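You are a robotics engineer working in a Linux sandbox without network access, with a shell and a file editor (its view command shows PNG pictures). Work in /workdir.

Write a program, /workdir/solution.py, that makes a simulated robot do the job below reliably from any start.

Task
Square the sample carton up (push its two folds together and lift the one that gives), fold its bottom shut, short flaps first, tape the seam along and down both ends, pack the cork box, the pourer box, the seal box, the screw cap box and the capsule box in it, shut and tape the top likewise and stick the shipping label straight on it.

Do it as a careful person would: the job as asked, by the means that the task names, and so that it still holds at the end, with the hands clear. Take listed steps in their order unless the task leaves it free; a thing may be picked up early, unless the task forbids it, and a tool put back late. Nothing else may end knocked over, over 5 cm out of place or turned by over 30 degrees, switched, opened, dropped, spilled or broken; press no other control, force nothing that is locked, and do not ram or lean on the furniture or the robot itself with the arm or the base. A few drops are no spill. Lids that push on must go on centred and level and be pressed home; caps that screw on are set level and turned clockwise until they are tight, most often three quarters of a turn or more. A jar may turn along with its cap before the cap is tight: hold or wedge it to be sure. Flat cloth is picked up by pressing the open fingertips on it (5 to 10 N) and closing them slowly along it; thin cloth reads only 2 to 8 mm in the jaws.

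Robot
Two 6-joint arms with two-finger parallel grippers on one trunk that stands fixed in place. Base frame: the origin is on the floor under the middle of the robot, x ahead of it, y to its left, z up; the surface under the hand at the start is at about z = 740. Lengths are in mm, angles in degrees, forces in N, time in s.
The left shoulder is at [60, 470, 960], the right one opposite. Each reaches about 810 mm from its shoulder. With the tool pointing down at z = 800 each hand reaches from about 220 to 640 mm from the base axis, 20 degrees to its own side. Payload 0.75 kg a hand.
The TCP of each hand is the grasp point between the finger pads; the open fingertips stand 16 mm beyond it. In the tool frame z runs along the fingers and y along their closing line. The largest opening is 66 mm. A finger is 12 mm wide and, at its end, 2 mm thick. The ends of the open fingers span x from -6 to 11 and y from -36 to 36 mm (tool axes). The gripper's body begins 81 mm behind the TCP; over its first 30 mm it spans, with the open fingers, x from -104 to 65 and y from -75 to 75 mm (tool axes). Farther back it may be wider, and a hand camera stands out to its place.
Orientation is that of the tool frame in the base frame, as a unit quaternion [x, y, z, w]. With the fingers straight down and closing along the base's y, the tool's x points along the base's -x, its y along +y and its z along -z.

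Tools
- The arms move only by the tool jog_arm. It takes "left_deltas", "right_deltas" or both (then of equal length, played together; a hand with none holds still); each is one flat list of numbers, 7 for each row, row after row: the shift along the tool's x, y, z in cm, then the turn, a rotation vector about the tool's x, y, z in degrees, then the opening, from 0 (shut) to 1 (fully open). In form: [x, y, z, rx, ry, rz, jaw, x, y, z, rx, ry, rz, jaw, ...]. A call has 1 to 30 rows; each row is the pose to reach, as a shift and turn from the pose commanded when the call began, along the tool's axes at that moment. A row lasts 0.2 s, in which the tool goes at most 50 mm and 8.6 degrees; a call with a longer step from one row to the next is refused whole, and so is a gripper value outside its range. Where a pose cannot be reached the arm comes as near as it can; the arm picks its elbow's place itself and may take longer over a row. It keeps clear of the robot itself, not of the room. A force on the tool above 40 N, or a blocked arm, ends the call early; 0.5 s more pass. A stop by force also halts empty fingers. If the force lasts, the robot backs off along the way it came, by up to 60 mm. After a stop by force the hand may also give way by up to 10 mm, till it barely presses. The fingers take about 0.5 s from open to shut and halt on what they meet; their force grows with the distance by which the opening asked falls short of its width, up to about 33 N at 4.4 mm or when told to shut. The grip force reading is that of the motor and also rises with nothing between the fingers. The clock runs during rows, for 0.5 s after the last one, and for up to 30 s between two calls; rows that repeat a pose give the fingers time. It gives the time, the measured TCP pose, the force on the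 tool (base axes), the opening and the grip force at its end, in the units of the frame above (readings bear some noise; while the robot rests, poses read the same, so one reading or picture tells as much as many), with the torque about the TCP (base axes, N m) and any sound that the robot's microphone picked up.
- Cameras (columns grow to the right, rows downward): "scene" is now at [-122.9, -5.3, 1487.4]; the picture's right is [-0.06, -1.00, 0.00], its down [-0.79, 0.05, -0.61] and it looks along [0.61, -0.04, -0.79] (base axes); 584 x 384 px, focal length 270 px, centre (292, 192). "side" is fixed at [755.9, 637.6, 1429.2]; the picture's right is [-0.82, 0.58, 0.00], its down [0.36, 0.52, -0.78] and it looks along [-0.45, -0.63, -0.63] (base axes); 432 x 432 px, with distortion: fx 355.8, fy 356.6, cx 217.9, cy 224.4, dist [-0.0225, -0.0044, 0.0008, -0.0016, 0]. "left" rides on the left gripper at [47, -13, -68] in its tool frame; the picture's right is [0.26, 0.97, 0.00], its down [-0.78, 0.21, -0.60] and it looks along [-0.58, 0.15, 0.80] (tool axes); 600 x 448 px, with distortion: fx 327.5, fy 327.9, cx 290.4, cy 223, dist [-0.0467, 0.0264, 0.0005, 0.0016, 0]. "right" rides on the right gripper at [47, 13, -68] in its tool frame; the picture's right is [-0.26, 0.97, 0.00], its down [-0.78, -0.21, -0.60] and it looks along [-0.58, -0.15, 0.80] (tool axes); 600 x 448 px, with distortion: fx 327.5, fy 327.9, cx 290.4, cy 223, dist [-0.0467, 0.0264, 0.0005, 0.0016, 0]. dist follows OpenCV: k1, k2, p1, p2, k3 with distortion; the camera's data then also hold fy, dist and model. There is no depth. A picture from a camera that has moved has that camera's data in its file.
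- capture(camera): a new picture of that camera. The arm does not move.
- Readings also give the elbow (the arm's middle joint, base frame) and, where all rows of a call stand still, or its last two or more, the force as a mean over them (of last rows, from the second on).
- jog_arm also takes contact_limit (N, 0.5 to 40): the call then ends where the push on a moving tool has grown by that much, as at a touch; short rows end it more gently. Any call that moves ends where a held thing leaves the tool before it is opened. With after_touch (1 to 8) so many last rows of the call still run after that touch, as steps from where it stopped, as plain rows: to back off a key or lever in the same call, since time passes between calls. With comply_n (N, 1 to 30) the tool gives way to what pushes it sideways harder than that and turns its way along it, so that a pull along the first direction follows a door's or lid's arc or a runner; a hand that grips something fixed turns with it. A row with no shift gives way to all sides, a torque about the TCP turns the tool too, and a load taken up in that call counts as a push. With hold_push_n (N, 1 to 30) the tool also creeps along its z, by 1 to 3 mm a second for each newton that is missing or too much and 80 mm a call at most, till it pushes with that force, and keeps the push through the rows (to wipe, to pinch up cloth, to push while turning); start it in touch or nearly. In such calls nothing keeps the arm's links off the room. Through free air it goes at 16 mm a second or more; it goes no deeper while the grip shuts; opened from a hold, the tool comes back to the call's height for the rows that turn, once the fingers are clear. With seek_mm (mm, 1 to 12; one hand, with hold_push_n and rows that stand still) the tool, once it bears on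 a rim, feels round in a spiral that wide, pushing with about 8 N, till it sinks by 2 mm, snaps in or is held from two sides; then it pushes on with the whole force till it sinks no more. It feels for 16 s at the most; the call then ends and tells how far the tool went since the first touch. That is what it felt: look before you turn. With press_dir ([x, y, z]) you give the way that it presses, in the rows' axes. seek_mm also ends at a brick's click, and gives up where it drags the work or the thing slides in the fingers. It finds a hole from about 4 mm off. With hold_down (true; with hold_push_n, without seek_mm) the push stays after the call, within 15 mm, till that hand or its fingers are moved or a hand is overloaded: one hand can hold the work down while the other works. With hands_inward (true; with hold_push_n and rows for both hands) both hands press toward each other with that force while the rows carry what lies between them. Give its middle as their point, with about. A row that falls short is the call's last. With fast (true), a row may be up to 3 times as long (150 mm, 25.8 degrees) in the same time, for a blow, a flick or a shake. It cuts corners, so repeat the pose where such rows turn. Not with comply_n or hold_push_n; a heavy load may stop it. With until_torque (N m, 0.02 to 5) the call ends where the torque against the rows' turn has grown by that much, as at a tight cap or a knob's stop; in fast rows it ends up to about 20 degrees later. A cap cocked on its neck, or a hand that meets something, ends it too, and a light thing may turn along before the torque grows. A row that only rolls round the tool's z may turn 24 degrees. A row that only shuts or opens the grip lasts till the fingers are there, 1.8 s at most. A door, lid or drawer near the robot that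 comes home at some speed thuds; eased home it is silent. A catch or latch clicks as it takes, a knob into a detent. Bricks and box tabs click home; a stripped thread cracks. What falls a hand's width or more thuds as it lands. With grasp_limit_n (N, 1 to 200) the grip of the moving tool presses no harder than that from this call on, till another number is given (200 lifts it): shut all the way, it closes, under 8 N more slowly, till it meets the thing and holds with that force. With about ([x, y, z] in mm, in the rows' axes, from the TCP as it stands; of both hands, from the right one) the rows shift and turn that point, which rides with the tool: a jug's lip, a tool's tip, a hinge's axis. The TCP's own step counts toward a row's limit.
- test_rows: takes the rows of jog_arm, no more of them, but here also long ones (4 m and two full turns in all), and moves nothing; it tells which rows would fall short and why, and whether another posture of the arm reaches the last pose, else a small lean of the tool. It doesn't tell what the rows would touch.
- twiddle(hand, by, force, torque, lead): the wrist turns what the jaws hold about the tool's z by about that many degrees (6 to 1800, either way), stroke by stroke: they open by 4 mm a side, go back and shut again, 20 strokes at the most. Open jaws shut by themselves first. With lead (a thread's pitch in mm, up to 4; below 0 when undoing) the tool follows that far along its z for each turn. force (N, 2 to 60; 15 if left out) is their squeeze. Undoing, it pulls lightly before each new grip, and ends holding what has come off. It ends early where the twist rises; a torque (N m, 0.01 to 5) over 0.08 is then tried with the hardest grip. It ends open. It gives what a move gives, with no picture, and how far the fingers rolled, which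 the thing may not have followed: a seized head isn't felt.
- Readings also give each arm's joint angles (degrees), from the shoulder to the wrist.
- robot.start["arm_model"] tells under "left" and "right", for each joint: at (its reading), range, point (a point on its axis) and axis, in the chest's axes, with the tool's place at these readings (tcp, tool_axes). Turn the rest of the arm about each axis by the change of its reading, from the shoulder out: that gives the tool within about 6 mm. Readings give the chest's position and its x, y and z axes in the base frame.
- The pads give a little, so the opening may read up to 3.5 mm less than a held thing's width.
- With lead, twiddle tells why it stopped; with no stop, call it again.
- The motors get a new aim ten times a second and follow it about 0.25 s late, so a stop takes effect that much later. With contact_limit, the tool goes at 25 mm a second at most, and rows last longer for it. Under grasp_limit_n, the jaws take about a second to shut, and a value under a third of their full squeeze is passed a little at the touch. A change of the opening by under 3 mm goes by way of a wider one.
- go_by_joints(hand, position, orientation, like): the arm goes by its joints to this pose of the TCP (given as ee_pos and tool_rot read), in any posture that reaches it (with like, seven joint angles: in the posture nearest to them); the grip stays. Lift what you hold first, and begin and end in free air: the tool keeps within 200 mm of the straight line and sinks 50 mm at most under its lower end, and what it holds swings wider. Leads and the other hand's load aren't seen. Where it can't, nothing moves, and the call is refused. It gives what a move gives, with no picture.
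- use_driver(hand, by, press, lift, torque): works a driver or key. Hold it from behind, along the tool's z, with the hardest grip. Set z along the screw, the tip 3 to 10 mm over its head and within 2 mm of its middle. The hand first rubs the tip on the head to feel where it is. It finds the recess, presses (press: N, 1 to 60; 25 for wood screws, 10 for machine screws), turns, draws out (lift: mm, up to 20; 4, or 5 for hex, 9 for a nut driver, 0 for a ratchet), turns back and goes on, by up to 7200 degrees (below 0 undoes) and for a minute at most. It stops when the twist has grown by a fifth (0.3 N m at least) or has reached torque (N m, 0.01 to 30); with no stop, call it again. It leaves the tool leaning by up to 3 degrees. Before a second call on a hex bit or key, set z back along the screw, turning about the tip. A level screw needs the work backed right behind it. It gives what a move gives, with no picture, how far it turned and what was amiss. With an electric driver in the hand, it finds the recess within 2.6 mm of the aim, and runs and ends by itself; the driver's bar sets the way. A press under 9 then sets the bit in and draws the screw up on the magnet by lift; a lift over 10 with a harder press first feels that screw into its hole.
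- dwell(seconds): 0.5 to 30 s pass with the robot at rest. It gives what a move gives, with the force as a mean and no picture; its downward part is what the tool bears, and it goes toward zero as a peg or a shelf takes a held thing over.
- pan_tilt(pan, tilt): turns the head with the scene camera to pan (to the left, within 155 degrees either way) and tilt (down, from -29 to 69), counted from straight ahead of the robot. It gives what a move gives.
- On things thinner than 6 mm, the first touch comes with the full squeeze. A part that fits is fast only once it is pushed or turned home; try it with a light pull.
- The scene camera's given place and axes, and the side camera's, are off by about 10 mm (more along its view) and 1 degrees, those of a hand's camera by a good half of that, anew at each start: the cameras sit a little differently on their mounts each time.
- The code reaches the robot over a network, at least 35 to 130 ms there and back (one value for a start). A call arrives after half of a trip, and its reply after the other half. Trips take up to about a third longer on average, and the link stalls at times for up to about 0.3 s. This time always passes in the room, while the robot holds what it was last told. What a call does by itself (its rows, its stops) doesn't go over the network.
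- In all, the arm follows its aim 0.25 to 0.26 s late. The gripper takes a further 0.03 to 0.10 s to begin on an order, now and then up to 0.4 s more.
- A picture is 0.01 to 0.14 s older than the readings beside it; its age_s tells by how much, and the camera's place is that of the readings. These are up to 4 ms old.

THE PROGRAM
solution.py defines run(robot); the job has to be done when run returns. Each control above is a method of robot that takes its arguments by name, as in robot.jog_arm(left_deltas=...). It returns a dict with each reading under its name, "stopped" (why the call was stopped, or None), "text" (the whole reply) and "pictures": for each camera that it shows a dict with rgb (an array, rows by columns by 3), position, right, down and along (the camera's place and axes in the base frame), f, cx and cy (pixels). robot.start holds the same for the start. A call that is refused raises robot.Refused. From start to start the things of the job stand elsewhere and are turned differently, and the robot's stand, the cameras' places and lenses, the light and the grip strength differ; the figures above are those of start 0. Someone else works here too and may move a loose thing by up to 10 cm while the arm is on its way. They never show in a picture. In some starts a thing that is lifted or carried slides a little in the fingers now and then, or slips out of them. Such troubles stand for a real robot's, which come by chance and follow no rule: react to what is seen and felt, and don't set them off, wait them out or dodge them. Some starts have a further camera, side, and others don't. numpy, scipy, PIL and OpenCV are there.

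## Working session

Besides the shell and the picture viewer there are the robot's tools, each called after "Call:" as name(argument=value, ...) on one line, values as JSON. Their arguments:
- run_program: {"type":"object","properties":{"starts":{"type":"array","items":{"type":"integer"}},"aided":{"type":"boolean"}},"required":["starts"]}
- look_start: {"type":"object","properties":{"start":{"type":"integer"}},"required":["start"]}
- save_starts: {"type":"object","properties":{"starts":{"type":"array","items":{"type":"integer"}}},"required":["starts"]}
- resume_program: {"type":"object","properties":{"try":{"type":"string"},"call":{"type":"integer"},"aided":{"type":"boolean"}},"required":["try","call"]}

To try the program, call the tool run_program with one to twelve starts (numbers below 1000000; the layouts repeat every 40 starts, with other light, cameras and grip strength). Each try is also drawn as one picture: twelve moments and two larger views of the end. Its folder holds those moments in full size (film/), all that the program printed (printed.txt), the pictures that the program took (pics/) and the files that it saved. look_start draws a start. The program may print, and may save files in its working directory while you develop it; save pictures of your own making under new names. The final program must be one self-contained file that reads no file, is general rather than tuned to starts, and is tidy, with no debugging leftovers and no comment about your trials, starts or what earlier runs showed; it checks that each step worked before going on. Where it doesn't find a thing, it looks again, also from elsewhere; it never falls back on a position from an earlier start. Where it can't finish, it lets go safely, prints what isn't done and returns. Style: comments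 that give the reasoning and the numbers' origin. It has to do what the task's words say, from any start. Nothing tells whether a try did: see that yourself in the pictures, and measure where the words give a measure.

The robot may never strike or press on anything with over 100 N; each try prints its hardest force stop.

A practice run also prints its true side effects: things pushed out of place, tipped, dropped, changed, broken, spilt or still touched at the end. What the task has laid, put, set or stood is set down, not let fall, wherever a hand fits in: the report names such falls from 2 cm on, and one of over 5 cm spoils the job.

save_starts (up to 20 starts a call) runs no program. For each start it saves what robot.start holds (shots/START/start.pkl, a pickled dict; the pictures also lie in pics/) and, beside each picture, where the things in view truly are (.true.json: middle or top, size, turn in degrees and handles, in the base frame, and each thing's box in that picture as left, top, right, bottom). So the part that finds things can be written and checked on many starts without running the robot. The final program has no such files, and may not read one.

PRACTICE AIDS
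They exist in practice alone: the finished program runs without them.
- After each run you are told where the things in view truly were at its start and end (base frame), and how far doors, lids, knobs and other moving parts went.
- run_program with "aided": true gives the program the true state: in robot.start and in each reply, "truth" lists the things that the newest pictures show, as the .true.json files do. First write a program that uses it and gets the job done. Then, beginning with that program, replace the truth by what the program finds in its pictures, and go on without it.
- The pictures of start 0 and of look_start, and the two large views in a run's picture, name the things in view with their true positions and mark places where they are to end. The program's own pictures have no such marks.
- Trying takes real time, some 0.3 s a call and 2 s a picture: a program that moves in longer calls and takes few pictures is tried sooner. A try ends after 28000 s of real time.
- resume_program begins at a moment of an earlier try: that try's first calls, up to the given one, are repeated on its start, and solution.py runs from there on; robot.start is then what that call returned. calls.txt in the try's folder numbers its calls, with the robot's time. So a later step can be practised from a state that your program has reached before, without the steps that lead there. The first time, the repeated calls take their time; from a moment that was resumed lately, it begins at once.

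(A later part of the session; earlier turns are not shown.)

View /workdir/tmp/a.png

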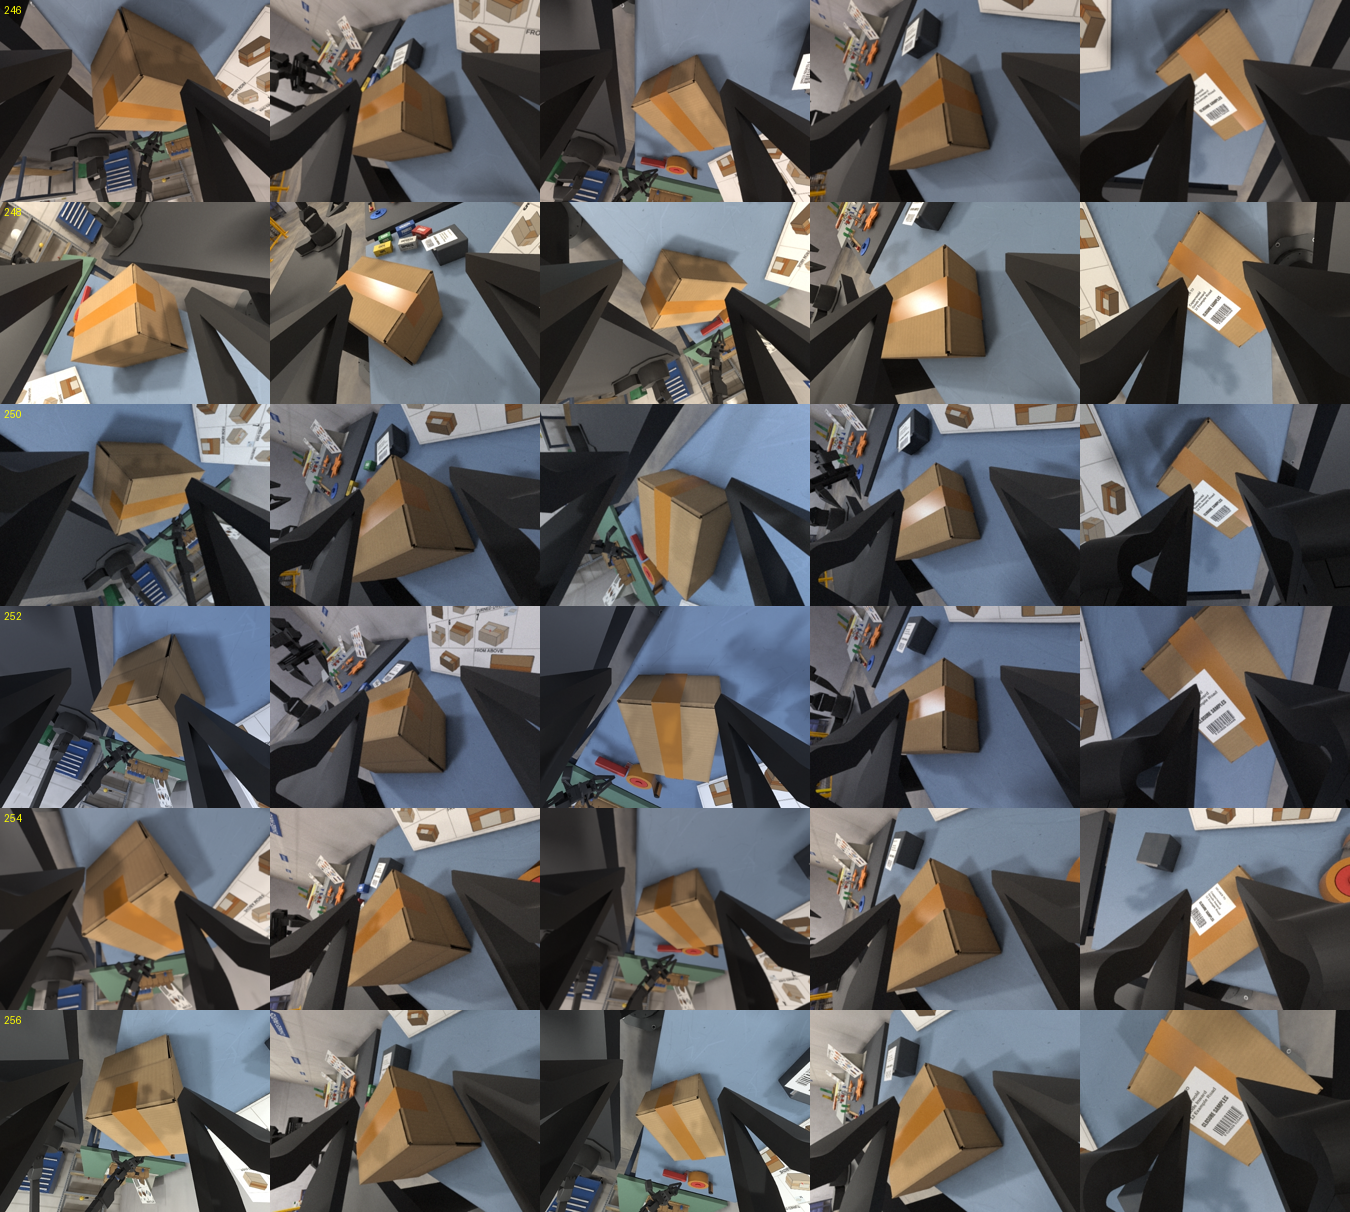

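View /workdir/tmp/b.png

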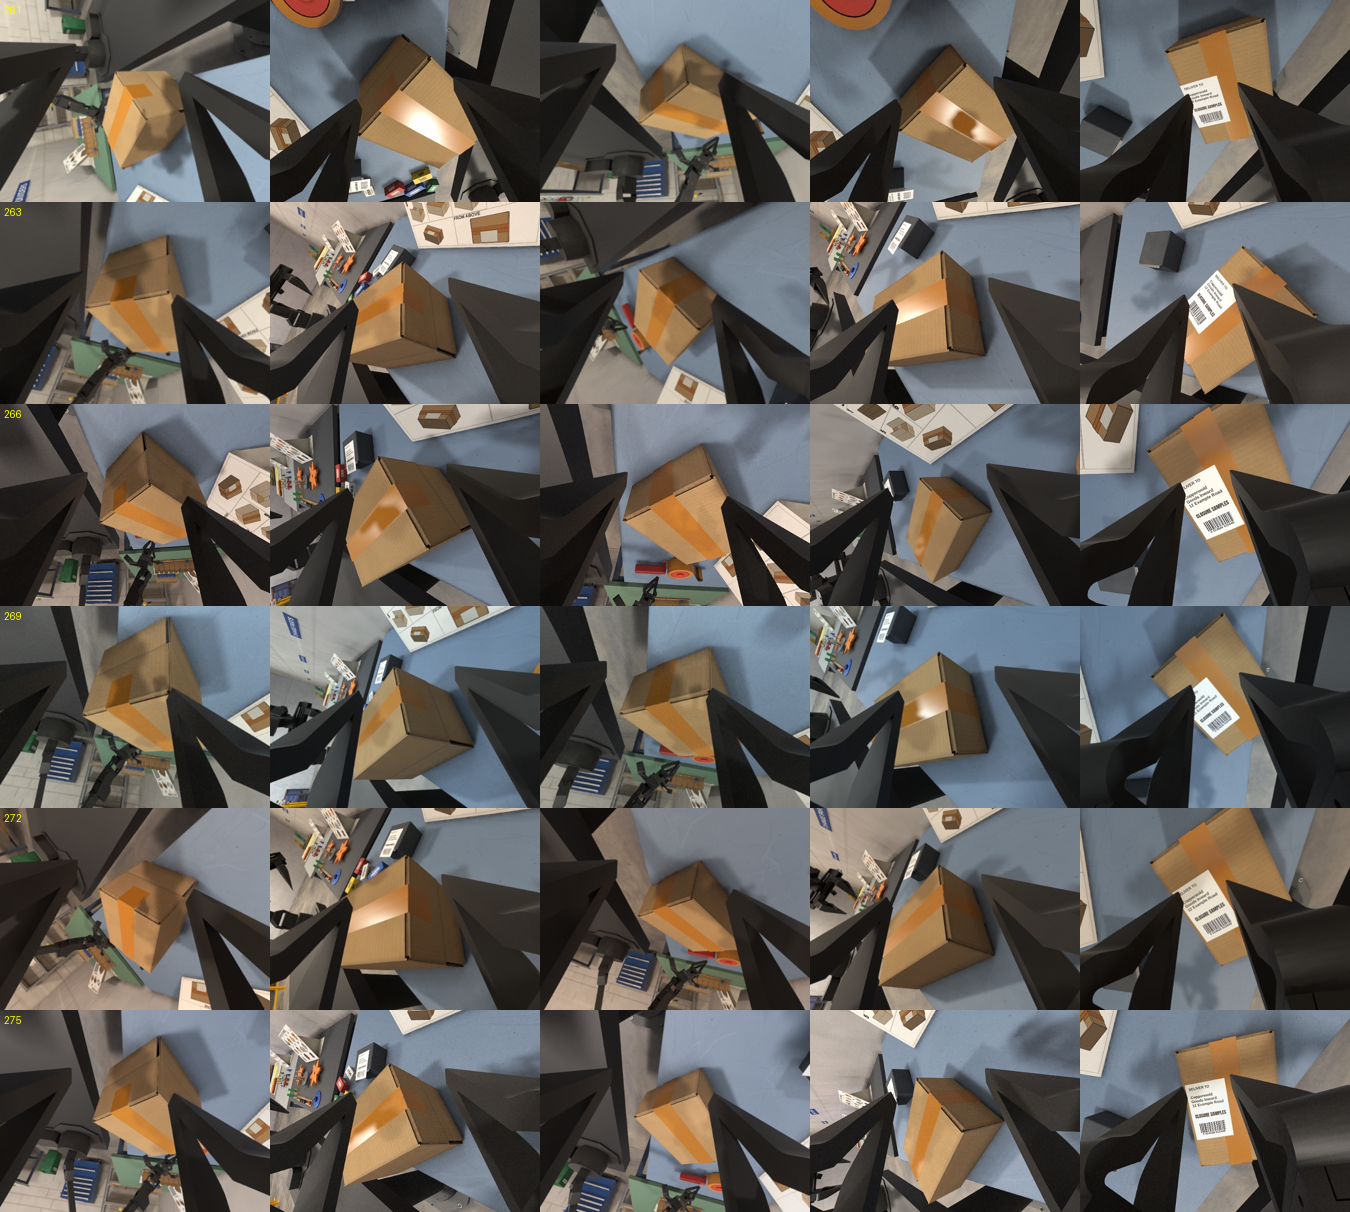

